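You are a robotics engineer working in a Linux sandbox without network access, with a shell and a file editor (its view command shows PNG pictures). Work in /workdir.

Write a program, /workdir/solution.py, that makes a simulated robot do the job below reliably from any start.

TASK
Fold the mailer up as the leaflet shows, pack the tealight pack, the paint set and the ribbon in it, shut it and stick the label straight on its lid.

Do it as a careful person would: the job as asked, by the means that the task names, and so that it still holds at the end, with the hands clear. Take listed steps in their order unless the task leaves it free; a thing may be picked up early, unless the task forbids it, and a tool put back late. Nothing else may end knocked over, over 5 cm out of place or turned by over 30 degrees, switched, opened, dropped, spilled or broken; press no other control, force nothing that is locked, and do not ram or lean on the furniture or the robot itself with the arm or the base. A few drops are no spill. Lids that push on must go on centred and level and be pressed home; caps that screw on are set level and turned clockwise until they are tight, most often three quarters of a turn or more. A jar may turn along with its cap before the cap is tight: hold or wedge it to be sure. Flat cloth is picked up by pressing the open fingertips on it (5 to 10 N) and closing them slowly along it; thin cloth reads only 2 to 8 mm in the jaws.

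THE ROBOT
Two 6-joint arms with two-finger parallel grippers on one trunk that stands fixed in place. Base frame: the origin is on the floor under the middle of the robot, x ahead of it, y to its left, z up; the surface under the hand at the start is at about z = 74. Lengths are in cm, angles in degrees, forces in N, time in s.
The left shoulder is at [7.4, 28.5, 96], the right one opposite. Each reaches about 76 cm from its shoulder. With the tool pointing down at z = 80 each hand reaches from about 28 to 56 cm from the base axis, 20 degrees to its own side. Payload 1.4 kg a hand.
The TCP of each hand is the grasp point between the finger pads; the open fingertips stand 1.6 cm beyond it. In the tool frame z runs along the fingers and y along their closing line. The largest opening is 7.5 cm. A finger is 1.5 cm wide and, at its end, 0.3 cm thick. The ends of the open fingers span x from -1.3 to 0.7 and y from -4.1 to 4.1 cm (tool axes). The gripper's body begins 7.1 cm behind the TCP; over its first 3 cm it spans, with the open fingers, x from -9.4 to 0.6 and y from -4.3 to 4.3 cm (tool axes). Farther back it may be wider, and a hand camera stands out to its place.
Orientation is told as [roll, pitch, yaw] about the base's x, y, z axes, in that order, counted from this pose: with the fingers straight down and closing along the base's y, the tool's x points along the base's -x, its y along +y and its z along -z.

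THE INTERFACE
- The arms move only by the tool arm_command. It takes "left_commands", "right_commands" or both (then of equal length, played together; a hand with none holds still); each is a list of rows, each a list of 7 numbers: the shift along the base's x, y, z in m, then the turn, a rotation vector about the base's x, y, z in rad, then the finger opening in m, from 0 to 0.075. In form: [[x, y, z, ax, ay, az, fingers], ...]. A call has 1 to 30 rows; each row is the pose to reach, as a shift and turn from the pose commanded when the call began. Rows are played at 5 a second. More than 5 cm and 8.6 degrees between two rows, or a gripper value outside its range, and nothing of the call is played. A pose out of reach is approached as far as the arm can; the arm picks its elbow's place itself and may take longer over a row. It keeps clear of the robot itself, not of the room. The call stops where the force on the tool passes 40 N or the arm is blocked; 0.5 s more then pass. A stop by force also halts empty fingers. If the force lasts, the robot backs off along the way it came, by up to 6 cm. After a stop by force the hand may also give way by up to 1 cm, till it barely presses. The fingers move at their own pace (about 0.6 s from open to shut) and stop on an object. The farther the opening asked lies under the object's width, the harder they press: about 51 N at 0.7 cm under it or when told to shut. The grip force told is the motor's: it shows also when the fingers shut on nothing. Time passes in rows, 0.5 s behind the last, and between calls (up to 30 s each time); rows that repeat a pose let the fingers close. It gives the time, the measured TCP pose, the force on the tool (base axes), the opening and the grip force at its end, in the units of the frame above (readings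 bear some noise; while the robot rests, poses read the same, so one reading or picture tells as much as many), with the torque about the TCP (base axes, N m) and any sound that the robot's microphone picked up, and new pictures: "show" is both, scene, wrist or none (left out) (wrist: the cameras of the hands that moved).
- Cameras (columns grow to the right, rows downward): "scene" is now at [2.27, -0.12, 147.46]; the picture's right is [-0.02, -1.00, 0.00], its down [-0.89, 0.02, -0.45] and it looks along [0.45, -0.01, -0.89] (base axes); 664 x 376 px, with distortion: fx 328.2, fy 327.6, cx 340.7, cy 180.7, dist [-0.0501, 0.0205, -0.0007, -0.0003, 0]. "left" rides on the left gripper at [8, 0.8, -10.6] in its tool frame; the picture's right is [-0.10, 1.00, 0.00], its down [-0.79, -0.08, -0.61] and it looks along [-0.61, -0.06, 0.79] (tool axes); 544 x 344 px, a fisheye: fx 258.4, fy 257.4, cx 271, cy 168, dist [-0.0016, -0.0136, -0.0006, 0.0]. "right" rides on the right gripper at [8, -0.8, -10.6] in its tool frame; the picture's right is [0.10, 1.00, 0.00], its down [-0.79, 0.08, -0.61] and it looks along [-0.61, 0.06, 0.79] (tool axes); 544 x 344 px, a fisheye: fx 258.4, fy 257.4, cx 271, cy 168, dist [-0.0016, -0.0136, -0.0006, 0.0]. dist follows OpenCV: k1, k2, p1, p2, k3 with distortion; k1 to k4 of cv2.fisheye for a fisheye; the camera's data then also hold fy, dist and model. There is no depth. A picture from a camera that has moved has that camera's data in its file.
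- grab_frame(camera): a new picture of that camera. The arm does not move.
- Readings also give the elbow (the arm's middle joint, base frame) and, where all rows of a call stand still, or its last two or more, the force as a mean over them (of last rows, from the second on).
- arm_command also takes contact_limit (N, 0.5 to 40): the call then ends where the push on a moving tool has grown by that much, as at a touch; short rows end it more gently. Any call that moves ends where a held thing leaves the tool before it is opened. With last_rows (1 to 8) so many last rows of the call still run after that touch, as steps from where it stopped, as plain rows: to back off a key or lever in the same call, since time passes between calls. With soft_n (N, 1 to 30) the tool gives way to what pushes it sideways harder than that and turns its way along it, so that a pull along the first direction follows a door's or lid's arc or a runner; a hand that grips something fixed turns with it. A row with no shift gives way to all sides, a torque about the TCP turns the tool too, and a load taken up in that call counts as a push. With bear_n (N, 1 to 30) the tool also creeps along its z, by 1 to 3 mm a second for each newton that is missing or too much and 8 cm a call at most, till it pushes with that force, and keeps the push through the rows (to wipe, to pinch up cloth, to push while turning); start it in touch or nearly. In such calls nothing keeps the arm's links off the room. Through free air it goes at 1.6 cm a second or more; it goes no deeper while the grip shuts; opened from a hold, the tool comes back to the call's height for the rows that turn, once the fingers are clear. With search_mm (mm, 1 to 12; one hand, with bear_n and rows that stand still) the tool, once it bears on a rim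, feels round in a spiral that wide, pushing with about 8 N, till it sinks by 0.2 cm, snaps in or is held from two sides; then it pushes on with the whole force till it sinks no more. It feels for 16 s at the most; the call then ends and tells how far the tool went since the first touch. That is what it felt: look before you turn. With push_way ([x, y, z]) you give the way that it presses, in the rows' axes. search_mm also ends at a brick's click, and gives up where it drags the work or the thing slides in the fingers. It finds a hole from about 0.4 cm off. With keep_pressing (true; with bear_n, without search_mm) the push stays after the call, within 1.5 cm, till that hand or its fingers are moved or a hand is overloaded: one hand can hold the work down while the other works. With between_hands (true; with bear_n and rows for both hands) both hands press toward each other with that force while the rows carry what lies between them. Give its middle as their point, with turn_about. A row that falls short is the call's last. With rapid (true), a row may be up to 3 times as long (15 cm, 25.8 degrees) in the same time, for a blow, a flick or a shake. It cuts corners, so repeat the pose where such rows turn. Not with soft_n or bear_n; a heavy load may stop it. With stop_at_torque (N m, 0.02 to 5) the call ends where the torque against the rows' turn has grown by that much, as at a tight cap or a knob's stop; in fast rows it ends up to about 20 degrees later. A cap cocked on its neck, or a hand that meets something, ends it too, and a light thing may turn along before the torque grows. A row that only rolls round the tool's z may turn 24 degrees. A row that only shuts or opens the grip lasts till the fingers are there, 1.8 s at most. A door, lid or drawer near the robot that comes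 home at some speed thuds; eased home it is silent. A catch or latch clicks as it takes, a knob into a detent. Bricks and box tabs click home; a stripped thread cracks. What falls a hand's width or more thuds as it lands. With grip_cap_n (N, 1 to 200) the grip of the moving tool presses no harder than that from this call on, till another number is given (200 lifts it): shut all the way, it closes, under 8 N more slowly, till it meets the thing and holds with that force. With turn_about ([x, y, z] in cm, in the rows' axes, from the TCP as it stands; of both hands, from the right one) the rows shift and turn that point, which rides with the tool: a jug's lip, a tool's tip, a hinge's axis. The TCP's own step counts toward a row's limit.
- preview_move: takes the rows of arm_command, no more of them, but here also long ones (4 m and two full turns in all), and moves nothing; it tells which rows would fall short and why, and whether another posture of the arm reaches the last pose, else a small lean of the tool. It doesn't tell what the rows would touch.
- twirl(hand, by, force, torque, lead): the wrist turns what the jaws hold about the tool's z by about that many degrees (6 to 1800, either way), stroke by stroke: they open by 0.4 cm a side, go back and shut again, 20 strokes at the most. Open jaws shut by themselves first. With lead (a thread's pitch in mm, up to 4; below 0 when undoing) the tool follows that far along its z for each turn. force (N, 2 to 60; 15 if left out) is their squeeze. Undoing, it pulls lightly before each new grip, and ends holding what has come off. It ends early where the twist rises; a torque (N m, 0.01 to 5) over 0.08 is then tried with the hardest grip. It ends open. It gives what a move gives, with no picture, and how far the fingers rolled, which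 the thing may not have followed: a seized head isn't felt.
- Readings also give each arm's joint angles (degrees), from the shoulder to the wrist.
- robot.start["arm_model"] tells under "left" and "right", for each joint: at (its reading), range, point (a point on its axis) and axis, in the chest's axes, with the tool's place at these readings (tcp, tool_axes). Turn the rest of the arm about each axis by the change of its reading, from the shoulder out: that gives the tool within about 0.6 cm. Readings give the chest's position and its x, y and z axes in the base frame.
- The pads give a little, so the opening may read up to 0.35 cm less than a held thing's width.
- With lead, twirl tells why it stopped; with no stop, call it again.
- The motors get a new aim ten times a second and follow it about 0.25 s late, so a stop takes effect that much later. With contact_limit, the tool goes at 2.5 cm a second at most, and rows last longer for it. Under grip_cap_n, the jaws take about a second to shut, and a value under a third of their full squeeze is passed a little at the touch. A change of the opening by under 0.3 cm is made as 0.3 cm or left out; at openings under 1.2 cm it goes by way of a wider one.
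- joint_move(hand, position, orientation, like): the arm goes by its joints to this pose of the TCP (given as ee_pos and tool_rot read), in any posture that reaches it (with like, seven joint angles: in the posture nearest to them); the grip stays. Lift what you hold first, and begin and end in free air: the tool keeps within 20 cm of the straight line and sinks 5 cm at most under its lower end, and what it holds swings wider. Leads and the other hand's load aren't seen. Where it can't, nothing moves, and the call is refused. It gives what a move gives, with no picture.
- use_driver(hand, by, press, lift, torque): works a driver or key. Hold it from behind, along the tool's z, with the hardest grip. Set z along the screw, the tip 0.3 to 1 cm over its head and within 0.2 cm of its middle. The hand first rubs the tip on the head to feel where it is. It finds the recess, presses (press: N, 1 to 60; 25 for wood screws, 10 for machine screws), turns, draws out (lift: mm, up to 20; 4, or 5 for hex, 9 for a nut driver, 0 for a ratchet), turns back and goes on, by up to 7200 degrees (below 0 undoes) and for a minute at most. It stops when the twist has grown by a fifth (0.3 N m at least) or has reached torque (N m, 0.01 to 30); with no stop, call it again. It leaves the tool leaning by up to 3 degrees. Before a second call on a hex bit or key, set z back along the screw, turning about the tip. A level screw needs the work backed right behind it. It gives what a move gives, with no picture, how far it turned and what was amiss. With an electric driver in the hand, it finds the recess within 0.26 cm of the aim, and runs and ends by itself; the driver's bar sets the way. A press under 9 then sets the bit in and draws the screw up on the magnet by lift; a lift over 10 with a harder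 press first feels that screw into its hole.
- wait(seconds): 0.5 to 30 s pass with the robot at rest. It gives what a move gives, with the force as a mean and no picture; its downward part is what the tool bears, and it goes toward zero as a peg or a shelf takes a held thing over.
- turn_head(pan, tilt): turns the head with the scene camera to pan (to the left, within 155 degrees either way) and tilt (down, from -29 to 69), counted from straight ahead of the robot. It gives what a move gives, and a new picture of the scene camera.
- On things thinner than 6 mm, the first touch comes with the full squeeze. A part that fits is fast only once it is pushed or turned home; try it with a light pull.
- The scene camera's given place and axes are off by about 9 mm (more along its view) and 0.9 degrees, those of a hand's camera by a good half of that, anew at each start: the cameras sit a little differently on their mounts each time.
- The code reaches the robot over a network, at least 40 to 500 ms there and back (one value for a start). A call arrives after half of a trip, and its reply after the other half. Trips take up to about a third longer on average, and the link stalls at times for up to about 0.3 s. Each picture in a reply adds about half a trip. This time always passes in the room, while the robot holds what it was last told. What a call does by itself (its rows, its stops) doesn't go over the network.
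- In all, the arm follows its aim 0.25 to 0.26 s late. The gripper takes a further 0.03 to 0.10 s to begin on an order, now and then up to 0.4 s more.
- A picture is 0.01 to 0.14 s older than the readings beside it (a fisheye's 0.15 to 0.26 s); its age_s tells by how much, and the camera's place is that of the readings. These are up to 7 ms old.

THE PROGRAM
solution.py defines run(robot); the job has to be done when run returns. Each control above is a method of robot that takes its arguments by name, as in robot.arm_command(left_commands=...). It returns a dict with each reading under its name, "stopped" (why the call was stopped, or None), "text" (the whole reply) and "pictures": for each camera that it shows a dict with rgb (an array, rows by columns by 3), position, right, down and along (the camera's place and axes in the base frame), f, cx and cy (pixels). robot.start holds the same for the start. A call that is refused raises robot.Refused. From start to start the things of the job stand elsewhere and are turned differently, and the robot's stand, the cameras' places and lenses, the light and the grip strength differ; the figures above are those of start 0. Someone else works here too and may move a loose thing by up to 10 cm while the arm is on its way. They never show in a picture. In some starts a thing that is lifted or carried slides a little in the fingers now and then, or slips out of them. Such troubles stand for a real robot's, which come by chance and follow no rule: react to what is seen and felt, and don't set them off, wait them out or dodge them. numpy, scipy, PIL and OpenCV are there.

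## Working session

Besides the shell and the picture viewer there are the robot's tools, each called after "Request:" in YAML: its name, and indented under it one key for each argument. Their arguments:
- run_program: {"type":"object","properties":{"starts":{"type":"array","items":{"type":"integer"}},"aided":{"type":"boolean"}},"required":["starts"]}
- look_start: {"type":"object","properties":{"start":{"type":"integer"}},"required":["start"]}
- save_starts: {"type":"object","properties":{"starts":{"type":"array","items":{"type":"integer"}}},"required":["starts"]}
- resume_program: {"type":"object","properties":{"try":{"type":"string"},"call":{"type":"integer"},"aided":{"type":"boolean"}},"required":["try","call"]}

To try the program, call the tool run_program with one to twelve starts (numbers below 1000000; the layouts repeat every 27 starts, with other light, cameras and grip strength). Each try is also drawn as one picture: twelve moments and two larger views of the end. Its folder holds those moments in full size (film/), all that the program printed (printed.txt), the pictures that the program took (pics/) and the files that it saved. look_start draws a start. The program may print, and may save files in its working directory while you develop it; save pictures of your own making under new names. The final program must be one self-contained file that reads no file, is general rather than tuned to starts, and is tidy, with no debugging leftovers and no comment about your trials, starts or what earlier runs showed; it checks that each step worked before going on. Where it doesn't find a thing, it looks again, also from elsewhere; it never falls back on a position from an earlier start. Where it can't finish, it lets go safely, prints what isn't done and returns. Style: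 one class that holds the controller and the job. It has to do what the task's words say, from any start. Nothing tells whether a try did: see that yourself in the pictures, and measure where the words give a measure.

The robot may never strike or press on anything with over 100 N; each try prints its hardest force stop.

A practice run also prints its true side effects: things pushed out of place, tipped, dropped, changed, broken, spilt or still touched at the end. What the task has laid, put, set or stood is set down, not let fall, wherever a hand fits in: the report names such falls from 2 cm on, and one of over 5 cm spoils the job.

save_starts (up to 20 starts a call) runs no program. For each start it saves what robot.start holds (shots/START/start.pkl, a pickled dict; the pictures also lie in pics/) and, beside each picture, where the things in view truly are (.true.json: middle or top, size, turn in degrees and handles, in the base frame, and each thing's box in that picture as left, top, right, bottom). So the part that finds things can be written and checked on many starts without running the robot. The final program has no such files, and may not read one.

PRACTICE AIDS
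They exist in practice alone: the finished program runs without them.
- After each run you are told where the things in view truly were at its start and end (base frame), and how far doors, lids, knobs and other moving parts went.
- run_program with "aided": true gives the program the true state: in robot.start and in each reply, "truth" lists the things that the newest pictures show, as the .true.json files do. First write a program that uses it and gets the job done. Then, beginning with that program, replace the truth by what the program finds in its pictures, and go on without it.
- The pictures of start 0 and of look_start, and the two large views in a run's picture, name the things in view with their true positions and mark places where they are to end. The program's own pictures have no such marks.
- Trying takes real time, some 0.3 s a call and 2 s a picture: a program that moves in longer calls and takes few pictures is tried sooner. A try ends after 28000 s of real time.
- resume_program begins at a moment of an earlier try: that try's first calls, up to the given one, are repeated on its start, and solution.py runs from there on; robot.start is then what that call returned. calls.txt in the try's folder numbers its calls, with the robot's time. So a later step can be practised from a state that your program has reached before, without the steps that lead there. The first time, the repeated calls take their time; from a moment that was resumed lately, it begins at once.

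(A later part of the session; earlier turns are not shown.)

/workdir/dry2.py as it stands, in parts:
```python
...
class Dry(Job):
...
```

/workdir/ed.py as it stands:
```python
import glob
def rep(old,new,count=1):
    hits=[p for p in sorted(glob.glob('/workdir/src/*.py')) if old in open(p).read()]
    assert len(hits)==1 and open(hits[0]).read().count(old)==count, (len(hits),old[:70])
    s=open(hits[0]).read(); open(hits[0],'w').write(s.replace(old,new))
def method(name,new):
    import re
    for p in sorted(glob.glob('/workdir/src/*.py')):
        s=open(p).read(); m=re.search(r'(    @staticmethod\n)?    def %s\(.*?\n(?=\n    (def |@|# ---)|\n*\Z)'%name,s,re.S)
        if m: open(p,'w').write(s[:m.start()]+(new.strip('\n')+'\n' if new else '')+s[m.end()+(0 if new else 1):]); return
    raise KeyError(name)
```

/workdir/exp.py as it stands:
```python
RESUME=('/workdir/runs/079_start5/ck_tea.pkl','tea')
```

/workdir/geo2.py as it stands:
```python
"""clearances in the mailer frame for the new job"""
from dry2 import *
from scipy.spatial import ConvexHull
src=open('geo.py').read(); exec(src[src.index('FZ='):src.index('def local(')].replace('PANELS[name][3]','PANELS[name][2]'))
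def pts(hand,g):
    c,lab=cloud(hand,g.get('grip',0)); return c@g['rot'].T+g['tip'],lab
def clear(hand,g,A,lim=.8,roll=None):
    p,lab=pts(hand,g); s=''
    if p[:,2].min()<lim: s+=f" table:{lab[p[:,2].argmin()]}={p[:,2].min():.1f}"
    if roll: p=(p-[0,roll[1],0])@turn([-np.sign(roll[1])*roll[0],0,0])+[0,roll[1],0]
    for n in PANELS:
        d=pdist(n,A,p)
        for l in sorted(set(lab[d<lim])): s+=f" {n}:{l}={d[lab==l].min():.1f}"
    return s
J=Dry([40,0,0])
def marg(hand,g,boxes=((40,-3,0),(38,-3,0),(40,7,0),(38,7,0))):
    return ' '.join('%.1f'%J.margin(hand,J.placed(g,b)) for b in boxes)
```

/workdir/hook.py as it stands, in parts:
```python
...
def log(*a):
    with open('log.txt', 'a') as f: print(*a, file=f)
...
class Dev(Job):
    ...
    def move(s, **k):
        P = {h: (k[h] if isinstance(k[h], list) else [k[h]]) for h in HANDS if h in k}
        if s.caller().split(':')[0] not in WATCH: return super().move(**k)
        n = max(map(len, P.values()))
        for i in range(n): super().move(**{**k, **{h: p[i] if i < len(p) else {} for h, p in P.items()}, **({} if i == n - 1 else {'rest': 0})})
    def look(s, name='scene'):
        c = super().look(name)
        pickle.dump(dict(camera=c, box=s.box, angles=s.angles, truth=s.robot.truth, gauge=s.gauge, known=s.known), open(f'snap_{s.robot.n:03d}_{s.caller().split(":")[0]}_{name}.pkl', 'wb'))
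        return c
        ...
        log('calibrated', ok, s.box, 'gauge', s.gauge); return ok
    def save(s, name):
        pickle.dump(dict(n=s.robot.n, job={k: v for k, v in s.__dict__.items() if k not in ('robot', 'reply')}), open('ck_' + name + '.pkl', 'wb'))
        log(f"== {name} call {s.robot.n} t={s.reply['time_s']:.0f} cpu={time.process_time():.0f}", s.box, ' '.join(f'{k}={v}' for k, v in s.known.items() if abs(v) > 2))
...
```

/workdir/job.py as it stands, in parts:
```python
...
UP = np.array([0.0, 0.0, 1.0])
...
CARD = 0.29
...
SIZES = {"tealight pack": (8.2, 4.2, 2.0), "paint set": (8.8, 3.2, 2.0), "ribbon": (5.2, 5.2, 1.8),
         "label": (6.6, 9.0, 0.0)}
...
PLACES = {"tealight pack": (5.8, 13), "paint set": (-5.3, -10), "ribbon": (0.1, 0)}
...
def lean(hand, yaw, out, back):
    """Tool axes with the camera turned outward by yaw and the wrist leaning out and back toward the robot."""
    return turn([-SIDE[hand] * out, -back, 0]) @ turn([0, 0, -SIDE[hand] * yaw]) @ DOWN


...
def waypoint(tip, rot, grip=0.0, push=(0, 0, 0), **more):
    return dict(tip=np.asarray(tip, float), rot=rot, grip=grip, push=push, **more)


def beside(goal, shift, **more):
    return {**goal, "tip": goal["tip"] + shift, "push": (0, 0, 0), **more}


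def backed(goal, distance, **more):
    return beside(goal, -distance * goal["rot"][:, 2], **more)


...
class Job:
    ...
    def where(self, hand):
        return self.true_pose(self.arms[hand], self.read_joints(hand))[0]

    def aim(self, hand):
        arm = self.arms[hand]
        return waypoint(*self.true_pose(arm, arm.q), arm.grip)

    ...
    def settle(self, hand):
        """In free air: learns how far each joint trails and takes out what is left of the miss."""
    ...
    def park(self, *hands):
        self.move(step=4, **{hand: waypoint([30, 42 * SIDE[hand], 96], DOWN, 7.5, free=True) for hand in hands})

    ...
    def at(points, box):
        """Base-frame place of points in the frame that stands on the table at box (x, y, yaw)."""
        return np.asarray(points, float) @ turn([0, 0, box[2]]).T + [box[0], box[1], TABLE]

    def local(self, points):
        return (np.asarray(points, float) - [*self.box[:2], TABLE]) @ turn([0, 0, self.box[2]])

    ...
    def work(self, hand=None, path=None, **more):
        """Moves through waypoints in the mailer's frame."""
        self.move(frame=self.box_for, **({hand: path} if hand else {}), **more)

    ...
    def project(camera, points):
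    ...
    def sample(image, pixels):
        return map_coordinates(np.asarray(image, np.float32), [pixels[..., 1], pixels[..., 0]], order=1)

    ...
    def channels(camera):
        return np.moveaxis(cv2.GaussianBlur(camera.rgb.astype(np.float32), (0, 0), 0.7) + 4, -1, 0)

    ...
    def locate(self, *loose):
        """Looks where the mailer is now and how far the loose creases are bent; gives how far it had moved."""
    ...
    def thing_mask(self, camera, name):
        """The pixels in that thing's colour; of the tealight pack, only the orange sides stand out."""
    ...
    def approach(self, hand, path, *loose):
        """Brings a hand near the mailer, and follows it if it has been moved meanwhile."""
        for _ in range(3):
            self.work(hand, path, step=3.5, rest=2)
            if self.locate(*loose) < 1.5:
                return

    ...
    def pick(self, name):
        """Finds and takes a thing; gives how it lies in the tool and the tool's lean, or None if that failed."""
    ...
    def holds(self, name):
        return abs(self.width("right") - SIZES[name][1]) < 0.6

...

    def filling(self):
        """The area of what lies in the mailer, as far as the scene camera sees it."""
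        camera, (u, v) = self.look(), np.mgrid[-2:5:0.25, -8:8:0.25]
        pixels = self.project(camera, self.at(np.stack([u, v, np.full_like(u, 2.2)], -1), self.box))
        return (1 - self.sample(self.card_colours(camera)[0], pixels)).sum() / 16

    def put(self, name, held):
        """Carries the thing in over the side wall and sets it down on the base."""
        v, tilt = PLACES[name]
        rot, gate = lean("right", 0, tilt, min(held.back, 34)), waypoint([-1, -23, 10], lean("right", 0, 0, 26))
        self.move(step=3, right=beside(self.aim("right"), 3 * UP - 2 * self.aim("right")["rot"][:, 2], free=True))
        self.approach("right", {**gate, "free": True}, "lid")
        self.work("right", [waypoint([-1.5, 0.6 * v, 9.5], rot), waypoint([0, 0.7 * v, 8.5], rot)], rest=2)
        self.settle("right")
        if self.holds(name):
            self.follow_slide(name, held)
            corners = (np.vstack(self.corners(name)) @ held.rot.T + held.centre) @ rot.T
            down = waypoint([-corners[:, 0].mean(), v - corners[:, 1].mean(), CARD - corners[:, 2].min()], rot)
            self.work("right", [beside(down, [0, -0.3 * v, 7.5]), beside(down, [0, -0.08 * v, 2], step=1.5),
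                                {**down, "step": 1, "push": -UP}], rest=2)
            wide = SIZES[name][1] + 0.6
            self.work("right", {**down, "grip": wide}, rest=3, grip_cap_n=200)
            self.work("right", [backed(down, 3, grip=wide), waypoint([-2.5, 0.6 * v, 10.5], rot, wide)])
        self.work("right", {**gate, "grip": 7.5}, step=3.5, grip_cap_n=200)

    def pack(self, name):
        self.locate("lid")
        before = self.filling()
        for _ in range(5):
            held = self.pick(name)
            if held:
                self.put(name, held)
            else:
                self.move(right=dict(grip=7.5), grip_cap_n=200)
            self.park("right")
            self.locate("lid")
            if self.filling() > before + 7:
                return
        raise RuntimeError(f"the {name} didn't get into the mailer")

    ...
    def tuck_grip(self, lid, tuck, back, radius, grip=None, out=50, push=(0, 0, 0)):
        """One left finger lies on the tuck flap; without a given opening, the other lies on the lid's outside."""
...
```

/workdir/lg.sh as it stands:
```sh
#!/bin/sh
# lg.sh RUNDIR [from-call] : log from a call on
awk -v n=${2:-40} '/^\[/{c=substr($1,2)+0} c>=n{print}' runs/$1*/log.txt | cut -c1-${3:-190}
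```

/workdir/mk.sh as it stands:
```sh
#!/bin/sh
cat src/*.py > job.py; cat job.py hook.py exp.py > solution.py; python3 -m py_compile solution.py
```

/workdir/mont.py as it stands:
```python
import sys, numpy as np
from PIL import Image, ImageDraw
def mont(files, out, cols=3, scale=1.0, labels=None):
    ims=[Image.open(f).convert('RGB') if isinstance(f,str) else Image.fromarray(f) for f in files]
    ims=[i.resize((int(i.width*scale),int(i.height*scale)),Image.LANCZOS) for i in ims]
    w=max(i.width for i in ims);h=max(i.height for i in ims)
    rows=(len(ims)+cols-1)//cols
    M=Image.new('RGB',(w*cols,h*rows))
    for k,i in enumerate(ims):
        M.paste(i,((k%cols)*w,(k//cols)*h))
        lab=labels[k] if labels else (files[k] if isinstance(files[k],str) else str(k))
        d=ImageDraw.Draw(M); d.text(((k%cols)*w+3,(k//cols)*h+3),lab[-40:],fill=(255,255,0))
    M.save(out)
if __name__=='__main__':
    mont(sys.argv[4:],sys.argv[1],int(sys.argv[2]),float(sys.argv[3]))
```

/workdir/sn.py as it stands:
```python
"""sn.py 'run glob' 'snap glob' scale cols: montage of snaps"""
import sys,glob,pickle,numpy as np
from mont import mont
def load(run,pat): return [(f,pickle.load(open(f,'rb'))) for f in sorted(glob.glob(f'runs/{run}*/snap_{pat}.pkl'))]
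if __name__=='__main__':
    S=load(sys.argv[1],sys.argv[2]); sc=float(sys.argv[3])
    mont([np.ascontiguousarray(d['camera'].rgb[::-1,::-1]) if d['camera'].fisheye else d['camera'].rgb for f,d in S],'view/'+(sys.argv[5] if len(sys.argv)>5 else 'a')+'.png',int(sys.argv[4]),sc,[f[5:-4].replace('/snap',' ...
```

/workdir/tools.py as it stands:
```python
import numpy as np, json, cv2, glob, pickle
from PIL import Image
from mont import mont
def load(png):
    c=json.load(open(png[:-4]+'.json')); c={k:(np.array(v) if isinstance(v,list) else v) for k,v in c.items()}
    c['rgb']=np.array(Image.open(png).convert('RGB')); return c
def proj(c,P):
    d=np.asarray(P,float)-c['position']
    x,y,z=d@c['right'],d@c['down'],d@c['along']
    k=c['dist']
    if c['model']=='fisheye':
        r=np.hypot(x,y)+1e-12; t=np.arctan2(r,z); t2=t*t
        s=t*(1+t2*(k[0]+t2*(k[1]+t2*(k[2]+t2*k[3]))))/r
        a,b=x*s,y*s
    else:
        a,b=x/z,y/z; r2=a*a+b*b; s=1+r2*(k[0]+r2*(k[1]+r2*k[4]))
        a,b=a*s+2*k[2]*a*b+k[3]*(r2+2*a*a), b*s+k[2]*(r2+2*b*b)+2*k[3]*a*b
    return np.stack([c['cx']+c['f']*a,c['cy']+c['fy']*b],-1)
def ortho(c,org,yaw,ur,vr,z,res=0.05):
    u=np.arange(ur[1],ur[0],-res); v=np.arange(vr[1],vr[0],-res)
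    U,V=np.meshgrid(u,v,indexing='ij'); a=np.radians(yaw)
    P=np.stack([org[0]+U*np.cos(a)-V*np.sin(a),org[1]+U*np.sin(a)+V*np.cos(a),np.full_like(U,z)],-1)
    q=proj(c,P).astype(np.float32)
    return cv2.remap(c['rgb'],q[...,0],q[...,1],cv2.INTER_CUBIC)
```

```bash
cd /workdir; ./lg.sh 080 152 170 | grep -v "fit 2" | head -120
```

```text
[192] seek:651   | d[-0.0,0.0,0] R[4.2,-32.7,11.0]F[-1,0,0]g7.5/0
[194] seek:651   | d[-0.0,0.0,0] R[12.9,-30.7,11.0]F[-3,0,0]g7.5/0
[196] seek:651   | d[-0.0,0.0,0] R[-1.3,-22.3,10.8]F[2,-1,0]g7.5/0
[198] pick:1116   | d[-0.0,0.0,0] R[1.1,-35.7,6.2]F[-1,0,0]g6.5/0
[202] pick:1124   | d[-0.0,0.0,0] R[1.5,-36.2,1.5]F[-1,0,0]g6.5/0
[203] pick:1125   | d[-0.0,0.0,0] R[1.4,-36.3,1.5]F[0,0,2]g4.1/14
[204] pick:1126   | d[-0.0,0.0,0] R[1.5,-36.2,6.6]F[0,1,0]g4.1/14
[205] put:1156   | d[-0.0,0.0,0] R[1.2,-35.2,11.3]F[1,0,0]g4.1/14
[206] put:1157   | d[-0.0,0.0,0] R[-0.8,-22.9,10.3]F[1,0,0]g4.1/14
[208] put:1158   | d[-0.0,-0.0,0] R[0.0,4.2,8.4]F[-1,0,0]g4.1/14
[213] put:1164   | d[-0.2,-0.0,1] R[-1.5,5.0,3.1]F[0,0,1]g4.1/13
[214] put:1167   | d[-0.2,-0.0,1] R[-1.4,5.1,3.1]F[0,-1,0]g4.8/0
[215] put:1168   | d[-0.2,-0.0,1] R[-2.3,3.6,10.6]F[1,0,-1]g4.8/0
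[216] put:1169   | d[-0.2,-0.0,1] R[-0.9,-23.1,10.1]F[2,0,-1]g7.5/0
[217] pack:1180   | d[-0.2,-0.0,1] R[-10.4,-37.8,21.9]F[0,2,-1]g7.5/0
== pai call 219 t=505 cpu=4 [40.19 -4.16  0.82] ri=97 rt=82 rfe=90 li=88 ro=90 lt=91 lfe=90 lo=90 lbe=90 B=89 L=-14 F=89 rbe=90
[223] seek:651   | d[-0.1,0.0,-0] R[3.9,-33.0,11.0]F[0,0,2]g7.5/0
[225] pick:1116   | d[-0.1,0.0,-0] R[10.4,-33.8,6.8]F[0,0,0]g5.7/0
[229] pick:1124   | d[-0.1,0.0,-0] R[9.6,-34.1,1.5]F[0,0,2]g5.7/0
[230] pick:1125   | d[-0.1,0.0,-0] R[9.9,-34.2,1.4]F[1,0,2]g3.2/7
[231] pick:1126   | d[-0.1,0.0,-0] R[9.7,-34.3,6.4]F[0,0,-1]g3.2/7
[232] put:1156   | d[-0.1,0.0,-0] R[9.6,-33.4,11.0]F[0,0,-2]g3.2/8
[233] put:1157   | d[-0.1,0.0,-0] R[-1.3,-23.0,9.8]F[1,-1,-1]g3.2/8
[235] put:1158   | d[-0.1,-0.0,-0] R[-0.2,-3.8,8.2]F[-1,0,0]g3.2/8
[238] put:1164   | d[-0.1,-0.0,-0] R[-0.9,-5.4,5.0]F[-1,0,0]g3.2/8
[239] put:1167   | d[-0.1,-0.0,-0] R[-0.9,-5.4,5.0]F[0,0,0]g3.8/0
[240] put:1168   | d[-0.1,-0.0,-0] R[-2.4,-3.1,10.7]F[0,0,0]g3.8/0
[241] put:1169   | d[-0.1,-0.0,-0] R[-1.3,-23.0,10.1]F[1,0,-1]g7.5/0
[242] pack:1180   | d[-0.1,-0.0,-0] R[-10.7,-37.8,22.0]F[-1,1,-1]g7.5/0
== rib call 244 t=548 cpu=6 [40.19 -4.14  0.82] ri=97 rt=82 rfe=90 li=88 ro=90 lt=91 lfe=90 lo=90 lbe=90 B=89 L=-14 F=89 rbe=90
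[248] seek:651   | d[-0.1,-0.0,-0] R[12.8,-31.1,11.2]F[-3,0,-1]g7.5/0
[250] pick:1116   | d[-0.1,-0.0,-0] R[18.1,-32.1,6.1]F[2,0,-1]g7.5/0
[254] pick:1124   | d[-0.1,-0.0,-0] R[18.9,-32.3,1.7]F[-2,0,0]g7.5/0
[255] pick:1125   | d[-0.1,-0.0,-0] R[18.8,-32.3,1.6]F[-1,0,2]g5.1/15
[256] pick:1126   | d[-0.1,-0.0,-0] R[18.7,-32.2,6.1]F[-1,0,-1]g5.1/15
[257] put:1156   | d[-0.1,-0.0,-0] R[18.1,-32.1,11.1]F[0,0,0]g5.1/15
[258] put:1157   | d[-0.1,-0.0,-0] R[-0.8,-23.0,10.2]F[2,1,0]g5.1/15
[260] put:1158   | d[-0.1,-0.0,-0] R[-0.1,0.0,8.5]F[-1,0,0]g5.1/16
[264] put:1164   | d[-0.1,-0.0,-0] R[-0.9,-0.1,1.9]F[0,1,0]g5.1/15
[265] put:1167   | d[-0.1,-0.0,-0] R[-1.0,-0.2,1.7]F[0,-1,1]g5.8/0
[266] put:1168   | d[-0.1,-0.0,-0] R[-2.3,0.0,10.6]F[0,-1,-2]g5.8/0
[267] put:1169   | d[-0.1,-0.0,-0] R[-0.6,-22.9,10.3]F[0,0,0]g7.3/0
[268] pack:1180   | d[-0.1,-0.0,-0] R[-10.7,-37.6,21.8]F[-1,0,0]g7.3/0
[272] seek:651   | d[-0.1,-0.0,-0] R[-1.4,-22.3,11.0]F[0,0,0]g7.3/0
[274] seek:651   | d[-0.1,-0.0,-0] R[15.7,-24.2,11.1]F[-4,0,0]g7.3/0
[276] seek:651   | d[-0.1,-0.0,-0] R[13.3,-42.7,11.0]F[3,-2,0]g7.3/0
[278] seek:651   | d[-0.1,-0.0,-0] R[-5.8,-41.2,11.1]F[2,-1,0]g7.3/0
FAILED ['run:1459', '<lambda>:1383', 'pack:1175', 'pick:1111', 'seek:655'] RuntimeError('the ribbon was not found')
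```

```bash
cd /workdir; cat > t6.py <<'E'
from dry2 import *
from sn import load
from mont import mont
S=load(sys.argv[1],'*follow_slide*')+load(sys.argv[1],'*filling*')[-1:]; ims=[]
j=Dry([40,0,0])
for (f,d),name in zip(S,list(PLACES)+['ribbon']):
    c=d['camera']; m=j.thing_mask(c,name); im=c.rgb.copy(); im[m>0]=(im[m>0]*.5+np.array([0,0,255])*.5).astype(np.uint8)
    if not c.fisheye: ims.append(cv2.resize(c.rgb[120:292,230:502],None,fx=2,fy=2))
    else: ims.append(im)
    print([ (t['centre'],t['yaw'],t.get('tilt')) for t in d['truth'] if t['name']==name])
mont(ims,'view/a.png',2,1,[f[-22:] for f,d in S])
E
python3 t6.py 080
```

```text
[([40.6, -0.6, 83.0], 4.0, 12)]
[([40.7, -8.0, 83.3], -1.0, 9)]
[([40.5, -4.3, 83.2], -68.0, 0)]
[([39.7, -4.8, 75.2], -69.0, 0)]
```

View /workdir/view/a.png

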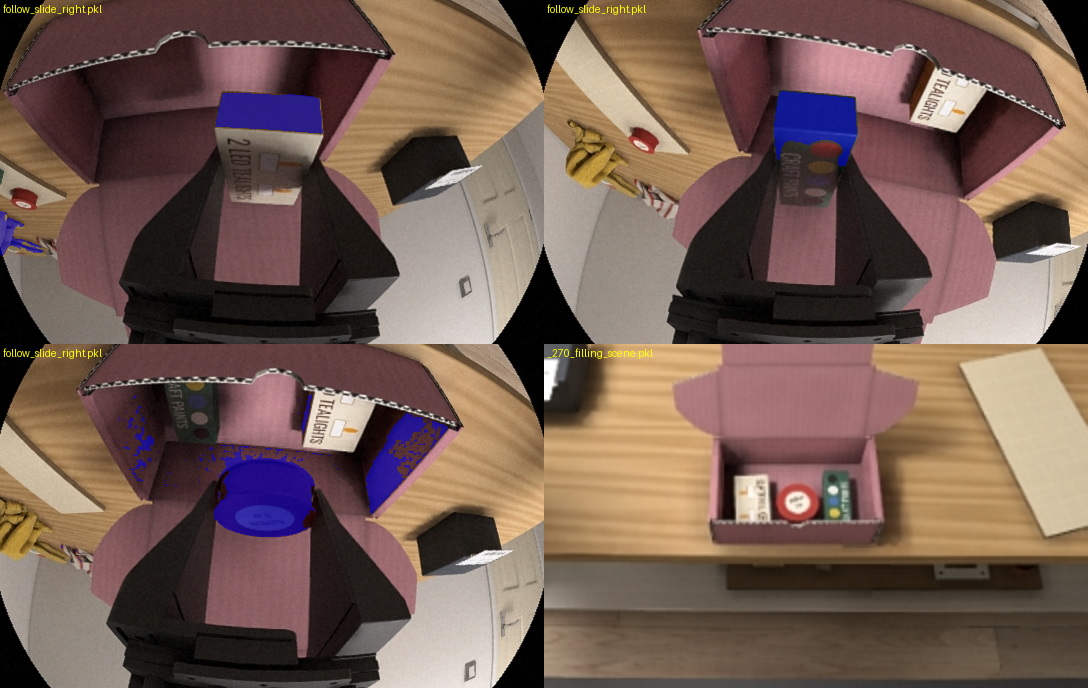

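```bash
cd /workdir; python3 - <<'E'
from ed import *
method('follow_slide','')
method('filling','''
    def filling(self):
        """The area of what lies in the mailer, as far as the scene camera sees it."""
        self.park("right")
        self.locate("lid")
        camera, (u, v) = self.look(), np.mgrid[-3:5:0.25, -8:8:0.25]
        red, green, _ = self.channels(camera)
        pixels = self.project(camera, self.at(np.stack([u, v, np.full_like(u, 2.2)], -1), self.box))
        return self.sample((red < 1.22 * green) | (red > 2.6 * green), pixels).sum() / 16
''')
method('put','''
    def put(self, name, held):
        """Carries the thing in over the side wall and sets it down on the base, feeling for a way past the walls."""
        v, tilt = PLACES[name]
        rot, gate = lean("right", 0, tilt, min(held.back, 34)), waypoint([-1, -23, 10], lean("right", 0, 0, 26))
        corners = (np.vstack(self.corners(name)) @ held.rot.T + held.centre) @ rot.T
        self.move(step=3, right=backed(beside(self.aim("right"), 3 * UP), 2, free=True))
        self.approach("right", {**gate, "free": True}, "lid")
        for u in (0.3, -0.7, 1.3):
            if not self.holds(name):
                break
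            down = waypoint([u - corners[:, 0].mean(), v - corners[:, 1].mean(), CARD - corners[:, 2].min()], rot)
            above = beside(down, [0, -0.3 * v, 7.5])
            self.work("right", [beside(above, [-1, 0, 1]), above], rest=2)
            self.settle("right")
            self.work("right", [beside(down, [0, -0.08 * v, 2], step=1.5), {**down, "step": 1, "push": -2 * UP}], rest=2)
            if self.where("right")[2] < self.aim("right")["tip"][2] + 2.5:
                wide = SIZES[name][1] + 0.6
                self.work("right", {**down, "grip": wide}, rest=3, grip_cap_n=200)
                self.work("right", [backed(down, 3, grip=wide), waypoint([-2.5, 0.6 * v, 10.5], rot, wide), gate])
                return
        self.work("right", {**gate, "grip": self.arms["right"].grip})
        if self.holds(name):
            raise RuntimeError(f"the {name} doesn't go down into the mailer")
''')
method('pack','''
    def pack(self, name):
        before = self.filling()
        for _ in range(5):
            held = self.pick(name)
            if held:
                self.put(name, held)
            self.move(right=dict(grip=7.5), grip_cap_n=200)
            if self.filling() > before + 7:
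                return
        raise RuntimeError(f"the {name} didn't get into the mailer")
''')
s=open('hook.py').read()
s=s.replace("    def save(s, name):","""    def filling(s):
        a = super().filling(); log('    filling', a, [(t['name'], s.local(t['centre'] - np.r_[s.gauge[:2], 0]).round(1).tolist(), t['yaw'], t['tilt']) for t in s.robot.truth if t['name'] in PLACES]); return a
    def save(s, name):""")
open('hook.py','w').write(s)
E
./mk.sh
```

```text
(no output)
```

Request:
resume_program:
  try: "079_start5"
  call: 188
  aided: true

```text
start 5: the program ran to its end; ended at 702 s after 130 calls; force stops 0; side effects: parcel lid is still touched; parcel right dust is still touched; parcel flap is still touched; parcel left dust is still touched; parcel left roll is still touched; parcel left inner is still touched; picture: runs/081_start5/film.png
truly, at the start (base frame, cm): mailer middle [42.6, -3.6, 74.1], turned -86.0 degrees; tealight pack middle [42.2, -40.5, 75.9], turned -73.0 degrees; mailer inside top [43.0, -3.6, 74.3], turned -86.0 degrees; paint set middle [50.9, -38.3, 75.9], turned -80.0 degrees; ribbon middle [59.6, -36.1, 75.8], turned -76.0 degrees; label middle [54.5, 31.0, 81.5], turned -90.0 degrees; mailer left front ear middle [33.0, 7.7, 74.1], turned to -0.0 degrees (shut 90.0, open 0.0); mailer front wall middle [33.8, -4.3, 74.1], turned to -0.0 degrees (shut 90.0, open 0.0); mailer left outer wall middle [41.6, 9.4, 74.1], turned to -0.0 degrees (shut 90.0, open 0.0); mailer left wall top middle [41.3, 12.8, 74.1], turned to 0.0 degrees (shut 90.0, open 0.0); mailer left inner wall middle [41.0, 16.3, 74.1], turned to 0.0 degrees (shut 90.0, open 0.0); mailer left back ear middle [50.3, 9.0, 74.1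], turned to 0.0 degrees (shut 90.0, open 0.0); mailer right front ear middle [34.9, -16.2, 74.1], turned to -0.0 degrees (shut 90.0, open 0.0); mailer back wall middle [51.4, -2.9, 74.1], turned to -0.0 degrees (shut 90.0, open 0.0); mailer right outer wall middle [43.6, -16.6, 74.1], turned to -0.0 degrees (shut 90.0, open 0.0); mailer right wall top middle [43.8, -20.0, 74.1], turned to 0.0 degrees (shut 90.0, open 0.0)
truly, at the end (base frame, cm): mailer middle [34.8, -6.1, 78.7], turned -94.0 degrees; tealight pack middle [37.0, -0.2, 78.5], turned -3.0 degrees; mailer inside top [35.2, -6.1, 78.5], turned -94.0 degrees; paint set middle [36.0, -11.6, 78.6], turned -5.0 degrees; label middle [54.5, 31.0, 81.5], turned -90.0 degrees; mailer right lid wing middle [43.2, -17.7, 83.8], turned to -2.0 degrees (shut 90.0, open 0.0); mailer left wall top middle [40.0, 3.1, 83.1], turned to 90.8 degrees (shut 90.0, open 0.0); mailer left lid wing middle [42.1, 1.8, 84.1], turned to 98.9 degrees (shut 90.0, open 0.0); mailer right wall top middle [38.8, -15.9, 82.9], turned to 89.8 degrees (shut 90.0, open 0.0); mailer left front ear middle [35.5, 3.4, 83.2], turned to 89.5 degrees (shut 90.0, open 0.0); mailer left inner wall middle [37.7, 2.9, 81.0], turned to 88.5 degrees (shut 90.0, open 0.0); mailer left outer wall middle [37.7, 3.6, 81.0], turned to 89.5 degrees (shut 90.0, open 0.0); mailer right back ear middle [38.9, -15.9, 78.3], turned to 89.5 degrees (shut 90.0, open 0.0); mailer right inner wall middle [36.5, -15.4, 80.8], turned to 89.6 degrees (shut 90.0, open 0.0); mailer right outer wall middle [36.5, -16.1, 80.8], turned to 89.6 degrees (shut 90.0, open 0.0); mailer left back ear middle [40.1, 3.1, 78.5], turned to 89.4 degrees (shut 90.0, open 0.0)
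truly, parts that move: mailer left front ear turns from 90 (shut) to 0 (open) degrees: -0 at the start, -0 to 89.5 on the way, 89.5 at the end; mailer front wall turns from 90 (shut) to 0 (open) degrees: -0 at the start, -0 to 90.3 on the way, 90.1 at the end; mailer left outer wall turns from 90 (shut) to 0 (open) degrees: -0 at the start, -0 to 89.6 on the way, 89.5 at the end; mailer left wall top turns from 90 (shut) to 0 (open) degrees: 0 at the start, 0 to 91.3 on the way, 90.8 at the end; mailer left inner wall turns from 90 (shut) to 0 (open) degrees: 0 at the start, 0 to 88.5 on the way, 88.5 at the end; mailer left back ear turns from 90 (shut) to 0 (open) degrees: 0 at the start, 0 to 89.5 on the way, 89.4 at the end; mailer right front ear turns from 90 (shut) to 0 (open) degrees: -0 at the start, -0 to -0 on the way, -0 at the end; mailer back wall turns from 90 (shut) to 0 (open) degrees: -0 at the start, -0 to 91.2 on the way, 90 at the end
```

```bash
cd /workdir; ./lg.sh 081 152 170 | grep -v "fit 2\|seek:\|pick:\|put:" | head -120
```

```text
[189] filling:1137   | d[-0.0,0.0,-0] R[-10.5,-37.7,21.8]F[-1,1,0]g7.5/0
    filling 0.0 [('tealight pack', [1.2, -36.2, 1.9], -73.0, 0), ('paint set', [9.9, -34.0, 1.9], -80.0, 0), ('ribbon', [18.7, -31.8, 1.8], -76.0, 0)]
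[195] pull_nearer:1106   | d[-0.0,0.0,0] R[20.9,-60.7,7.3]F[1,-1,0]g0.0/46
[196] pack:1174   | d[-0.0,0.0,0] R[20.9,-60.7,7.2]F[0,0,0]g7.5/0
[197] filling:1137   | d[-0.0,0.0,0] R[-10.3,-38.2,22.1]F[0,-1,0]g7.5/0
    filling 0.0 [('tealight pack', [1.2, -36.2, 1.9], -73.0, 0), ('paint set', [9.9, -34.0, 1.9], -80.0, 0), ('ribbon', [18.6, -31.8, 1.8], -76.0, 0)]
[203] pull_nearer:1106   | d[-0.0,0.0,0] R[20.8,-60.7,7.2]F[0,0,0]g0.0/46
[204] pack:1174   | d[-0.0,0.0,0] R[20.8,-60.7,7.2]F[0,0,-2]g7.5/0
[205] filling:1137   | d[-0.0,0.0,0] R[-10.5,-37.9,22.2]F[1,0,0]g7.5/0
    filling 0.0 [('tealight pack', [1.2, -36.2, 1.9], -73.0, 0), ('paint set', [9.9, -34.0, 1.9], -80.0, 0), ('ribbon', [18.6, -31.8, 1.8], -76.0, 0)]
[233] pack:1174   | d[-0.0,0.0,0] R[-0.7,-22.8,10.4]F[1,0,0]g7.5/0
[234] filling:1137   | d[-0.0,0.0,0] R[-10.4,-37.8,22.0]F[-1,0,0]g7.5/0
    filling 30.58283 [('tealight pack', [-0.7, 5.3, 1.3], 4.0, 0), ('paint set', [10.0, -34.0, 1.9], -80.0, 0), ('ribbon', [18.7, -31.8, 1.8], -76.0, 0)]
== pai call 236 t=544 cpu=8 [40.32 -4.15  0.04] ri=97 rt=82 rfe=90 li=88 ro=90 lt=91 lfe=90 lo=90 lbe=90 B=89 L=-14 F=89 rbe=90
[237] filling:1137   | d[-0.0,0.0,0] R[-10.4,-37.8,22.0]F[-1,1,0]g7.5/0
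    filling 30.454529 [('tealight pack', [-0.7, 5.3, 1.3], 4.0, 0), ('paint set', [10.0, -34.0, 1.9], -80.0, 0), ('ribbon', [18.7, -31.8, 1.8], -76.0, 0)]
[258] pack:1174   | d[-0.0,0.0,-0] R[-0.9,-23.2,10.4]F[0,0,0]g7.5/0
[259] filling:1137   | d[-0.0,0.0,-0] R[-10.0,-38.0,22.0]F[0,2,0]g7.5/0
    filling 56.760292 [('tealight pack', [-0.7, 5.3, 1.3], 4.0, 0), ('paint set', [-0.5, -5.6, 1.3], -2.0, 0), ('ribbon', [18.6, -31.8, 1.8], -76.0, 0)]
== rib call 261 t=588 cpu=10 [40.34 -4.17  0.14] ri=97 rt=82 rfe=90 li=88 ro=90 lt=91 lfe=90 lo=90 lbe=90 B=89 L=-14 F=89 rbe=90
[262] filling:1137   | d[-0.0,0.0,-0] R[-10.1,-38.0,22.0]F[-1,0,-1]g7.5/0
    filling 56.834286 [('tealight pack', [-0.7, 5.3, 1.3], 4.0, 0), ('paint set', [-0.4, -5.6, 1.3], -2.0, 0), ('ribbon', [18.6, -31.8, 1.8], -76.0, 0)]
[280] pack:1174   | d[-0.0,0.0,0] R[-0.9,-23.1,10.2]F[1,0,0]g7.5/0
[281] filling:1137   | d[-0.0,0.0,0] R[-10.1,-38.1,22.0]F[-2,1,0]g7.5/0
    filling 64.71396 [('tealight pack', [-0.6, 5.5, 1.3], 4.0, 0), ('paint set', [-0.4, -5.5, 1.3], -2.0, 0), ('ribbon', [-0.9, -0.2, 1.2], -69.0, 0)]
== flaps call 283 t=628 cpu=12 [40.34 -4.11  0.05] ri=97 rt=82 rfe=90 li=88 ro=90 lt=91 lfe=90 lo=90 lbe=90 B=89 L=-14 F=89 rbe=90
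[285] fold_lid_flaps:1233   | d[-0.0,-0.0,-0] R[5.6,-18.3,11.0]F[-1,1,1]g6.9/0
[287] fold_lid_flaps:1234  L=3 F=90 | d[0.1,0.1,-1] R[5.2,-7.1,11.4]F[2,-1,0]g0.2/60
[288] fold_lid_flaps:1235   | d[0.1,0.1,-1] R[5.3,-7.2,11.1]F[1,-2,6]g0.2/60
[289] fold_wing:1195  rw=-1 | d[0.1,0.1,-1] L[9.0,11.2,11.8]F[0,0,0]g2.0/0
[290] fold_wing:1197  rw=1 lw=28 | d[-0.2,0.1,1] L[4.8,12.4,11.7]F[4,-1,0]g3.0/0
[291] fold_wing:1197  lw=44 | d[-0.3,0.1,1] L[4.6,12.0,11.7]F[2,1,1]g5.0/0
[292] fold_wing:1197  lw=81 | d[-0.4,0.1,1] L[4.1,10.0,11.9]F[-1,3,-1]g6.5/0
[293] fold_wing:1197  lw=110 | d[-0.2,0.1,1] L[4.1,7.9,12.2]F[-2,2,0]g6.5/0
[294] fold_wing:1197  lw=140 | d[-0.2,0.2,0] L[4.6,6.1,12.5]F[-1,2,-1]g4.8/0
[295] fold_wing:1198  lw=172 | d[-0.0,0.1,0] L[4.8,6.0,12.3]F[-3,2,0]g0.6/61
[296] fold_wing:1199  lw=92 | d[-0.0,0.2,0] L[5.1,14.9,11.6]F[2,0,-2]g6.6/0
[297] fold_tuck:1214   | d[-0.0,0.2,0] L[8.5,-0.2,20.9]F[-2,1,0]g4.0/0
[298] fold_tuck:1217  T=23 L=6 | d[-0.0,0.1,1] L[4.7,-0.5,22.2]F[5,-1,2]g4.0/0 R[5.4,-7.3,11.1]F[-2,-2,5]g0.2/60
[299] fold_tuck:1217  T=44 | d[-0.0,0.1,1] L[2.9,-0.5,21.3]F[5,-1,4]g3.9/0 R[5.4,-7.3,11.1]F[-4,-2,5]g0.2/61
[300] fold_tuck:1217  T=73 | d[-0.0,0.1,1] L[2.9,-0.4,19.2]F[2,-1,4]g5.0/0 R[5.3,-7.2,11.1]F[-1,-1,5]g0.2/60
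[301] fold_tuck:1217  T=44 | d[-0.0,0.1,1] L[2.2,1.1,15.1]F[-1,0,0]g5.6/0 R[5.3,-7.1,11.1]F[0,1,5]g0.2/60
[302] fold_tuck:1219  rw=4 T=5 | d[-0.1,-0.0,2] L[4.2,0.5,16.6]F[0,4,8]g3.7/13
[303] fold_tuck:1222  T=28 | d[0.2,0.1,1] L[3.9,12.2,19.2]F[2,0,1]g5.5/0
[304] hold_front:872  rw=8 L=8 T=84 | d[-0.1,-1.2,5] L[-1.2,7.3,14.4]F[5,13,7]g3.0/3
[306] hold_front:872  rw=10 T=86 | d[-0.1,-0.4,1] L[-0.9,8.0,14.2]F[3,15,7]g3.1/4
[308] hold_front:875  rw=7 lw=99 rt=83 L=31 T=116 | d[0.3,-1.4,-3] tilt18 L[1.3,6.8,11.7]F[2,18,20]g3.1/6
[312] hold_front:877  rw=-3 rt=90 ri=90 L=50 T=113 | d[0.0,-1.9,-10] tilt39 L[3.1,5.4,10.1]F[0,21,29]g1.4/60
[313] release_front:888  T=116 | d[-0.3,-1.8,-11] tilt36 L[2.8,5.2,9.7]F[-2,20,26]g3.1/3
[314] release_front:889   | d[-5.8,-0.4,-10] tilt47 L[-0.8,7.2,11.7]F[6,9,-4]g3.2/9
[315] hold_front:872   | d[-5.8,-0.4,-10] tilt47 L[-0.9,7.2,11.7]F[6,9,-4]g3.2/8
    fit 12 moved [-6.63 -0.29 -0.25] err [-0.85  0.06  9.5 ] {} 66 84
FAILED ['run:1454', 'fold_lid_flaps:1238', 'hold_front:872', 'approach:814', 'locate:547'] RuntimeError("the mailer doesn't look as it should")
```

```bash
cd /workdir; cat exp_tuck.py | cut -c1-330; grep -l "T=1[0-9][0-9]" runs/0[4-6]*/printed.txt | tr '\n' ' '; grep -n "def tuck\|def tk" -A8 dev.py core.py tools.py old/* 2>/dev/null | cut -c1-260 | head -40
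```

```text
def steer(s, hand, goal, tolerance=.5, tries=4, also={}):
    s.move(**{hand: goal}, **also); way = np.array(goal['push'][:3]) / np.linalg.norm(goal['push'][:3]); arm = s.arms[hand]
    for n in range(tries):
        miss = goal['tip'] - s.where(hand)[0]; print('   miss %.1f/%.1f' % (miss @ way, np.linalg.norm(miss)), end='')
        if miss @ way < tolerance and np.linalg.norm(miss) < 2 * tolerance: return True
        s.move(**{hand: dict(push=arm.push[:3] + miss * min(1.5, 3 / np.linalg.norm(miss)))})
Pack.steer = steer
def exp(robot):
    j = Pack(robot, '/workdir/st/behindT4.pkl'); j.show = HANDS; print(j.box)
    side = lambda h, w, d, **k: dict(w, tip=w['tip'] + j.V([0, d * SIDE[h], 0]), **k)
    def release(h, L): j.move(**{h: [j.wing(h, L, 125, 4.4, 0), j.wing(h, L, 100, 6, 0), j.wing(h, L, 60, 6.5, 0), side(h, j.wing(h, L, 60, 6.5, 0), 3)]})
    S = j.side_hold
    K = lambda T, g=None, f=1, r=4.2, b=0, L=6: j.tuck('left', L, T, b, g, f, r, out=50)
    off = lambda w: {**w, 'tip': w['tip'] + (j.where('right')[0] - j.aim('right')[0]) * [1, 1, 0]}
    for T, g, b, r, f in ((20, 4, 25, 3.4, (-4.5, 0)), (45, 4, 35, 3.8, (-4.5, -3)), (70, 5, 20, 3.9, (-2.5, -5)), (90, 5.6, 5, 3.7, (0, -6))):
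        j.steer('left', off({**K(T, g, r=r, b=b), 'push': j.V([f[0], 0, f[1]])}), also=dict(right=dict(push=j.V([-f[0] * .5, 0, -6])))); j.tell('T%d' % T)
    for T, P, b in ((110, 7, -5), (130, 4, -8), (145, 2, -8)): j.move(left=off({**K(T, r=3.7, b=b), 'push': [0, 0, -P]}), rest=2); j.tell('V%d' % T)
    j.move(left={}, rest=10); j.move(left=[K(120, f=0, r=3.8, b=-5), K(90, 5.5, 0, 3.8), K(55, 5.5, 0, 3.8)]); j.tell('T off')
    hold = lambda **k: j.pinch_pose('F', 'left', 2, 30, 90, **k); w = hold(grip=3)
    j.move(left=[side('left', K(55, 5.5, 0, 3.8), 12), out(w, 10), w]); j.move(left=hold(grip=0), rest=2); j.move(left=hold(P=10)); j.tell('F held'); j.save('Fheld')
    w = S('right', 5, 5, 0); r = j.wing('right', 5, -40, 2, 0)
    j.move(right=w, rest=2); j.move(right=[side('right', w, 9), side('right', r, 4), r]); j.tell('behind w')
    for w, g in WING[1:]: j.drive('right', j.wing('right', 8 if w < 80 else 5, w, g)); j.tell('w%d' % w)
    j.move(right=j.wing('right', 5, 180, 0, f=0, r=2.4), rest=3); j.tell('squeezed'); release('right', 5); j.tell('released'); j.show = ['left']
    w = hold(grip=3); j.move(left=w, rest=2); j.move(left=[out(w, 10), side('left', K(55, 6.5, 0, 3.8), 12), K(55, 6.5, 0, 3.8)]); j.tell('over T'); j.locate(); j.save('overT')
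    for T, b in ((85, -5), (105, -8), (122, -10)): j.move(left={**K(T, r=3.8, b=b), 'push': [0, 0, -2]}, rest=2); j.tell('V%d' % T)
    V = lambda L: {**j.tuck('left', L, 122, L - np.interp(L, [6, 45], [16, 30]), r=3.8, out=np.interp(L, [6, 45], [50, 35])), 'push': [0, 0, -1]}
    for L in (25, 45, 55, 62, 68, 74): j.move(left=V(L), rest=2); j.tell('L%d' % L)
    for L, b, g, f, d in ((74, 35, 5, 2, 8), (77, 15, 7.5, 3, 8), (85, 5, 7.5, 6, 8)): j.move(left=j.lid_press('left', L, b, g, f, d), rest=2); j.tell('P%d' % L)
    w = j.lid_press('left', 90, 5, 7.5, 0); j.move(left=[w, out(w, 12)], rest=5); j.snap('off', 'scene', 'right'); j.save('shut')
runs/045_start5/printed.txt runs/050_start5/printed.txt runs/051_start5/printed.txt runs/052_start5/printed.txt runs/054_start5/printed.txt runs/055_start5/printed.txt runs/058_start5/printed.txt runs/059_start5/printed.txt runs/063_start5/printed.txt runs/064_start5/printed.txt dev.py:200:    def tuck(s, hand, L, T, back, g=None, f=1, r=4.2, gap=.3, out=35):
dev.py-201-        A = {'B': 90, 'L': L, 'T': T}; c = np.array([cos(back), 0, sin(back)]); n = np.array([cos(L), 0, sin(L)])
dev.py-202-        k = s.poke("T", 22.95 + r, 0, A, s.sideways(hand, out, back), gap=gap, force=f * np.interp(T, [0, 15, 45, 60], [0, 7, 7, 5.5]))
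dev.py-203-        if g is None: g = (.2 + (s.folded('L', [15, 0, 0], A) - s.local(k['tip'])) @ n) / (c @ n)
dev.py-204-        return {**k, 'tip': k['tip'] + s.V(c) * g / 2, 'grip': g}
dev.py-205-    def lid_press(s, hand, L, back, g, f, d=7):
dev.py-206-        k = s.poke('L', 11.93 + d, 0, {'B': 90, 'L': L}, s.sideways(hand, 35, back), gap=.2, force=f, grip=g)
dev.py-207-        return {**k, 'tip': k['tip'] - s.V([cos(back), 0, sin(back)]) * g / 2}
dev.py-208-WING = ((-20, 2), (25, 3), (50, 5), (75, 6.5), (100, 6.3), (125, 4.8))
--
old/dev.py:200:    def tuck(s, hand, L, T, back, g=None, f=1, r=4.2, gap=.3, out=35):
old/dev.py-201-        A = {'B': 90, 'L': L, 'T': T}; c = np.array([cos(back), 0, sin(back)]); n = np.array([cos(L), 0, sin(L)])
old/dev.py-202-        k = s.poke("T", 22.95 + r, 0, A, s.sideways(hand, out, back), gap=gap, force=f * np.interp(T, [0, 15, 45, 60], [0, 7, 7, 5.5]))
old/dev.py-203-        if g is None: g = (.2 + (s.folded('L', [15, 0, 0], A) - s.local(k['tip'])) @ n) / (c @ n)
old/dev.py-204-        return {**k, 'tip': k['tip'] + s.V(c) * g / 2, 'grip': g}
old/dev.py-205-    def lid_press(s, hand, L, back, g, f, d=7):
old/dev.py-206-        k = s.poke('L', 11.93 + d, 0, {'B': 90, 'L': L}, s.sideways(hand, 35, back), gap=.2, force=f, grip=g)
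old/dev.py-207-        return {**k, 'tip': k['tip'] - s.V([cos(back), 0, sin(back)]) * g / 2}
old/dev.py-208-WING = ((-20, 2), (25, 3), (50, 5), (75, 6.5), (100, 6.3), (125, 4.8))
```

```bash
cd /workdir; for r in 058 059; do echo == $r; grep -h "\] [TVLP][0-9 ]" runs/${r}_start5/printed.txt | sed 's/lbe=90 //; s/lfe=90 //; s/r[bf]e=90 //g; s/[lr][iot]=[0-9]* //g' | cut -c1-210 | head -24; done; cat > t4.py <<'E'
from geo2 import *
for tuck, back, radius, grip in ((20, 25, 3.4, 4), (45, 35, 3.8, 4),(70, 20, 3.9, 5), (88, 5, 3.7, 5.6),(110,-5,3.7,None),(125,-8,3.7,None)):
    g=J.tuck_grip(6,tuck,back,radius,grip); A=dict(front=90,back=90,lid=6,tuck=tuck,left_wing=92)
    print(tuck,g['tip'].round(1),round(g['grip'],1),clear('left',g,A,1.0))
E
python3 t4.py
```

```text
== 058
[264] L33: B=91 lw=92 L=31 rw=143 | 40.8 -6.0 74.1 -91.0 0 | L[0.11,4.03,14.35] F[-1,0,6] g0.2 R[2.97,-6.87,9.37] F[0,-1,0] g1.8
   miss -0.6[268] T20: B=91 F=90 lw=92 L=30 rw=172 T=13 | 40.2 -4.8 74.1 -92.0 0 | L[-0.09,0.78,18.25] F[6,1,5] g5.7 R[3.1,-6.1,9.23] F[-4,-2,5] g0.4
   miss -0.1[269] T45: B=91 F=90 lw=92 L=31 rw=172 T=36 | 40.2 -4.8 74.1 -92.0 0 | L[-0.66,0.81,17.23] F[5,2,8] g5.7 R[3.1,-6.1,9.21] F[-4,-3,6] g0.4
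   miss 0.1[270] T75: B=91 lw=92 L=31 rw=172 T=70 | 40.2 -4.8 74.2 -92.0 0 | L[-0.66,0.93,15.45] F[-1,1,7] g5.7 R[3.11,-6.11,9.22] F[-2,-2,4] g0.4
   miss -0.5[271] T90: B=91 lw=92 L=30 rw=172 T=97 | 40.5 -4.7 74.2 -93.0 0 | L[-0.45,1.19,13.79] F[-2,2,5] g5.8 R[3.29,-6.11,9.27] F[-2,1,7] g0.4
[276] L45: F=90 lw=92 L=42 rw=120 T=117 | 41.3 -5.8 74.1 -93.0 0 | L[-1.13,-0.34,11.96] F[0,0,3] g3.9
[277] L55: F=90 lw=92 L=52 rw=117 T=116 | 41.6 -6.0 74.1 -93.0 0 | L[-1.8,-0.47,10.65] F[1,-1,2] g3.9
[278] L62: F=90 lw=92 L=59 rw=112 T=115 | 41.7 -6.0 74.1 -93.0 0 | L[-2.23,-0.46,9.56] F[0,0,3] g3.9
[279] L68: F=90 lw=92 L=65 rw=103 T=115 | 41.9 -6.1 74.1 -93.0 0 | L[-2.45,-0.51,8.69] F[0,0,3] g3.9
[280] L74: F=90 lw=92 L=72 rw=103 T=113 | 42.0 -6.1 74.1 -93.0 0 | L[-2.6,-0.49,7.59] F[0,0,2] g3.9
[283] P74: F=89 lw=92 L=78 rw=103 T=100 | 41.1 -6.0 74.1 -95.0 0 | L[-4.3,-0.2,7.03] F[0,0,2] g5.0
[284] P77: F=89 lw=92 L=84 rw=103 T=96 | 40.5 -5.7 74.1 -94.0 0 | L[-6.2,0.4,6.68] F[0,0,2] g7.5
[285] P85: F=89 lw=92 L=91 rw=103 T=88 | 40.2 -5.5 74.1 -94.0 0 | L[-6.7,0.65,6.18] F[-1,0,5] g7.5
[286] P90: F=89 lw=92 L=92 rw=103 T=88 | 40.2 -5.5 74.1 -94.0 0 | L[-6.71,0.64,5.99] F[-2,2,16] g7.4
[287] P90: F=89 lw=92 L=92 rw=103 T=88 | 40.2 -5.5 74.1 -94.0 0 | L[-6.99,0.88,5.7] F[-5,2,23] g7.4
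== 059
   miss -0.4[302] T20: B=91 F=90 lw=92 L=30 rw=2 T=14 | 40.3 -5.8 74.1 -89.0 0 | L[0.17,0.51,18.27] F[7,-1,4] g5.9 R[3.0,-7.27,10.5] F[-4,-2,5] g0.2
   miss 0.2[303] T45: B=91 F=90 lw=92 L=30 rw=2 T=35 | 40.3 -5.8 74.1 -89.0 0 | L[-0.37,0.53,17.38] F[4,0,7] g5.9 R[2.99,-7.27,10.49] F[-3,-3,5] g0.2
   miss 0.1[304] T75: B=91 F=90 lw=92 L=30 rw=2 T=72 | 40.3 -5.8 74.1 -89.0 0 | L[-0.4,0.6,15.5] F[0,1,7] g5.9 R[3.0,-7.27,10.49] F[-2,-2,4] g0.2
   miss -0.3[305] T90: B=91 F=90 lw=92 L=30 rw=2 T=97 | 40.3 -5.8 74.2 -89.0 0 | L[0.15,0.73,14.35] F[-2,0,6] g5.9 R[3.02,-7.27,10.51] F[0,-1,4] g0.2
[319] V120: B=91 F=90 lw=92 L=27 rw=10 T=116 | 41.5 -4.7 74.1 -105.0 0 | L[1.62,1.23,13.87] F[-1,2,6] g3.5
[320] L30: B=91 F=90 lw=92 L=31 rw=7 T=115 | 41.7 -5.6 74.1 -104.0 0 | L[0.61,0.17,13.68] F[0,2,4] g3.5
[321] L45: B=91 F=90 lw=92 L=35 rw=5 T=123 | 41.7 -5.6 74.1 -104.0 0 | L[0.0,-0.01,12.87] F[0,1,4] g3.5
[322] L55: B=91 F=90 lw=92 L=39 rw=3 T=129 | 41.7 -5.6 74.1 -104.0 0 | L[-0.36,-0.2,12.05] F[1,0,4] g3.5
[323] L62: B=91 F=90 lw=92 L=46 T=130 | 41.8 -6.0 74.1 -104.0 0 | L[-0.92,-0.47,11.06] F[-1,1,4] g3.5
[324] L68: B=91 F=90 lw=92 L=52 rw=-3 T=129 | 41.9 -6.1 74.1 -103.0 0 | L[-1.33,-0.5,10.18] F[-1,2,5] g3.5
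[325] L74: B=91 F=90 lw=92 L=59 rw=-6 T=129 | 42.0 -6.2 74.1 -103.0 0 | L[-1.65,-0.52,9.35] F[0,1,3] g3.5
[326] P74: B=91 F=90 lw=92 L=66 rw=-12 T=104 | 41.7 -6.2 74.1 -102.0 0 | L[-3.21,-0.38,8.2] F[-1,0,2] g5.0
[327] P77: F=90 lw=92 L=74 rw=-17 T=102 | 41.3 -6.1 74.1 -102.0 0 | L[-4.98,-0.22,7.56] F[0,0,4] g7.5
[328] P85: F=89 lw=92 L=88 rw=-26 T=91 | 40.9 -5.9 74.1 -102.0 0 | L[-5.68,0.23,6.39] F[0,0,4] g7.5
20 [ 5.1  0.  21.4] 4  tuck:f-=-0.1
45 [ 3.3  0.  21.2] 4  tuck:f-=-0.1
70 [ 3.1  0.  19.5] 5  tuck:f-=-0.1
88 [ 3.5  0.  17.7] 5.6  tuck:f-=-0.1
110 [ 2.9  0.  15.9] 3.9  lid:f+=-0.0 tuck:f+=0.4 tuck:f-=-0.1
125 [ 3.2 -0.  15. ] 3.5  lid:f+=-0.1 tuck:f+=0.7 tuck:f-=-0.1
```

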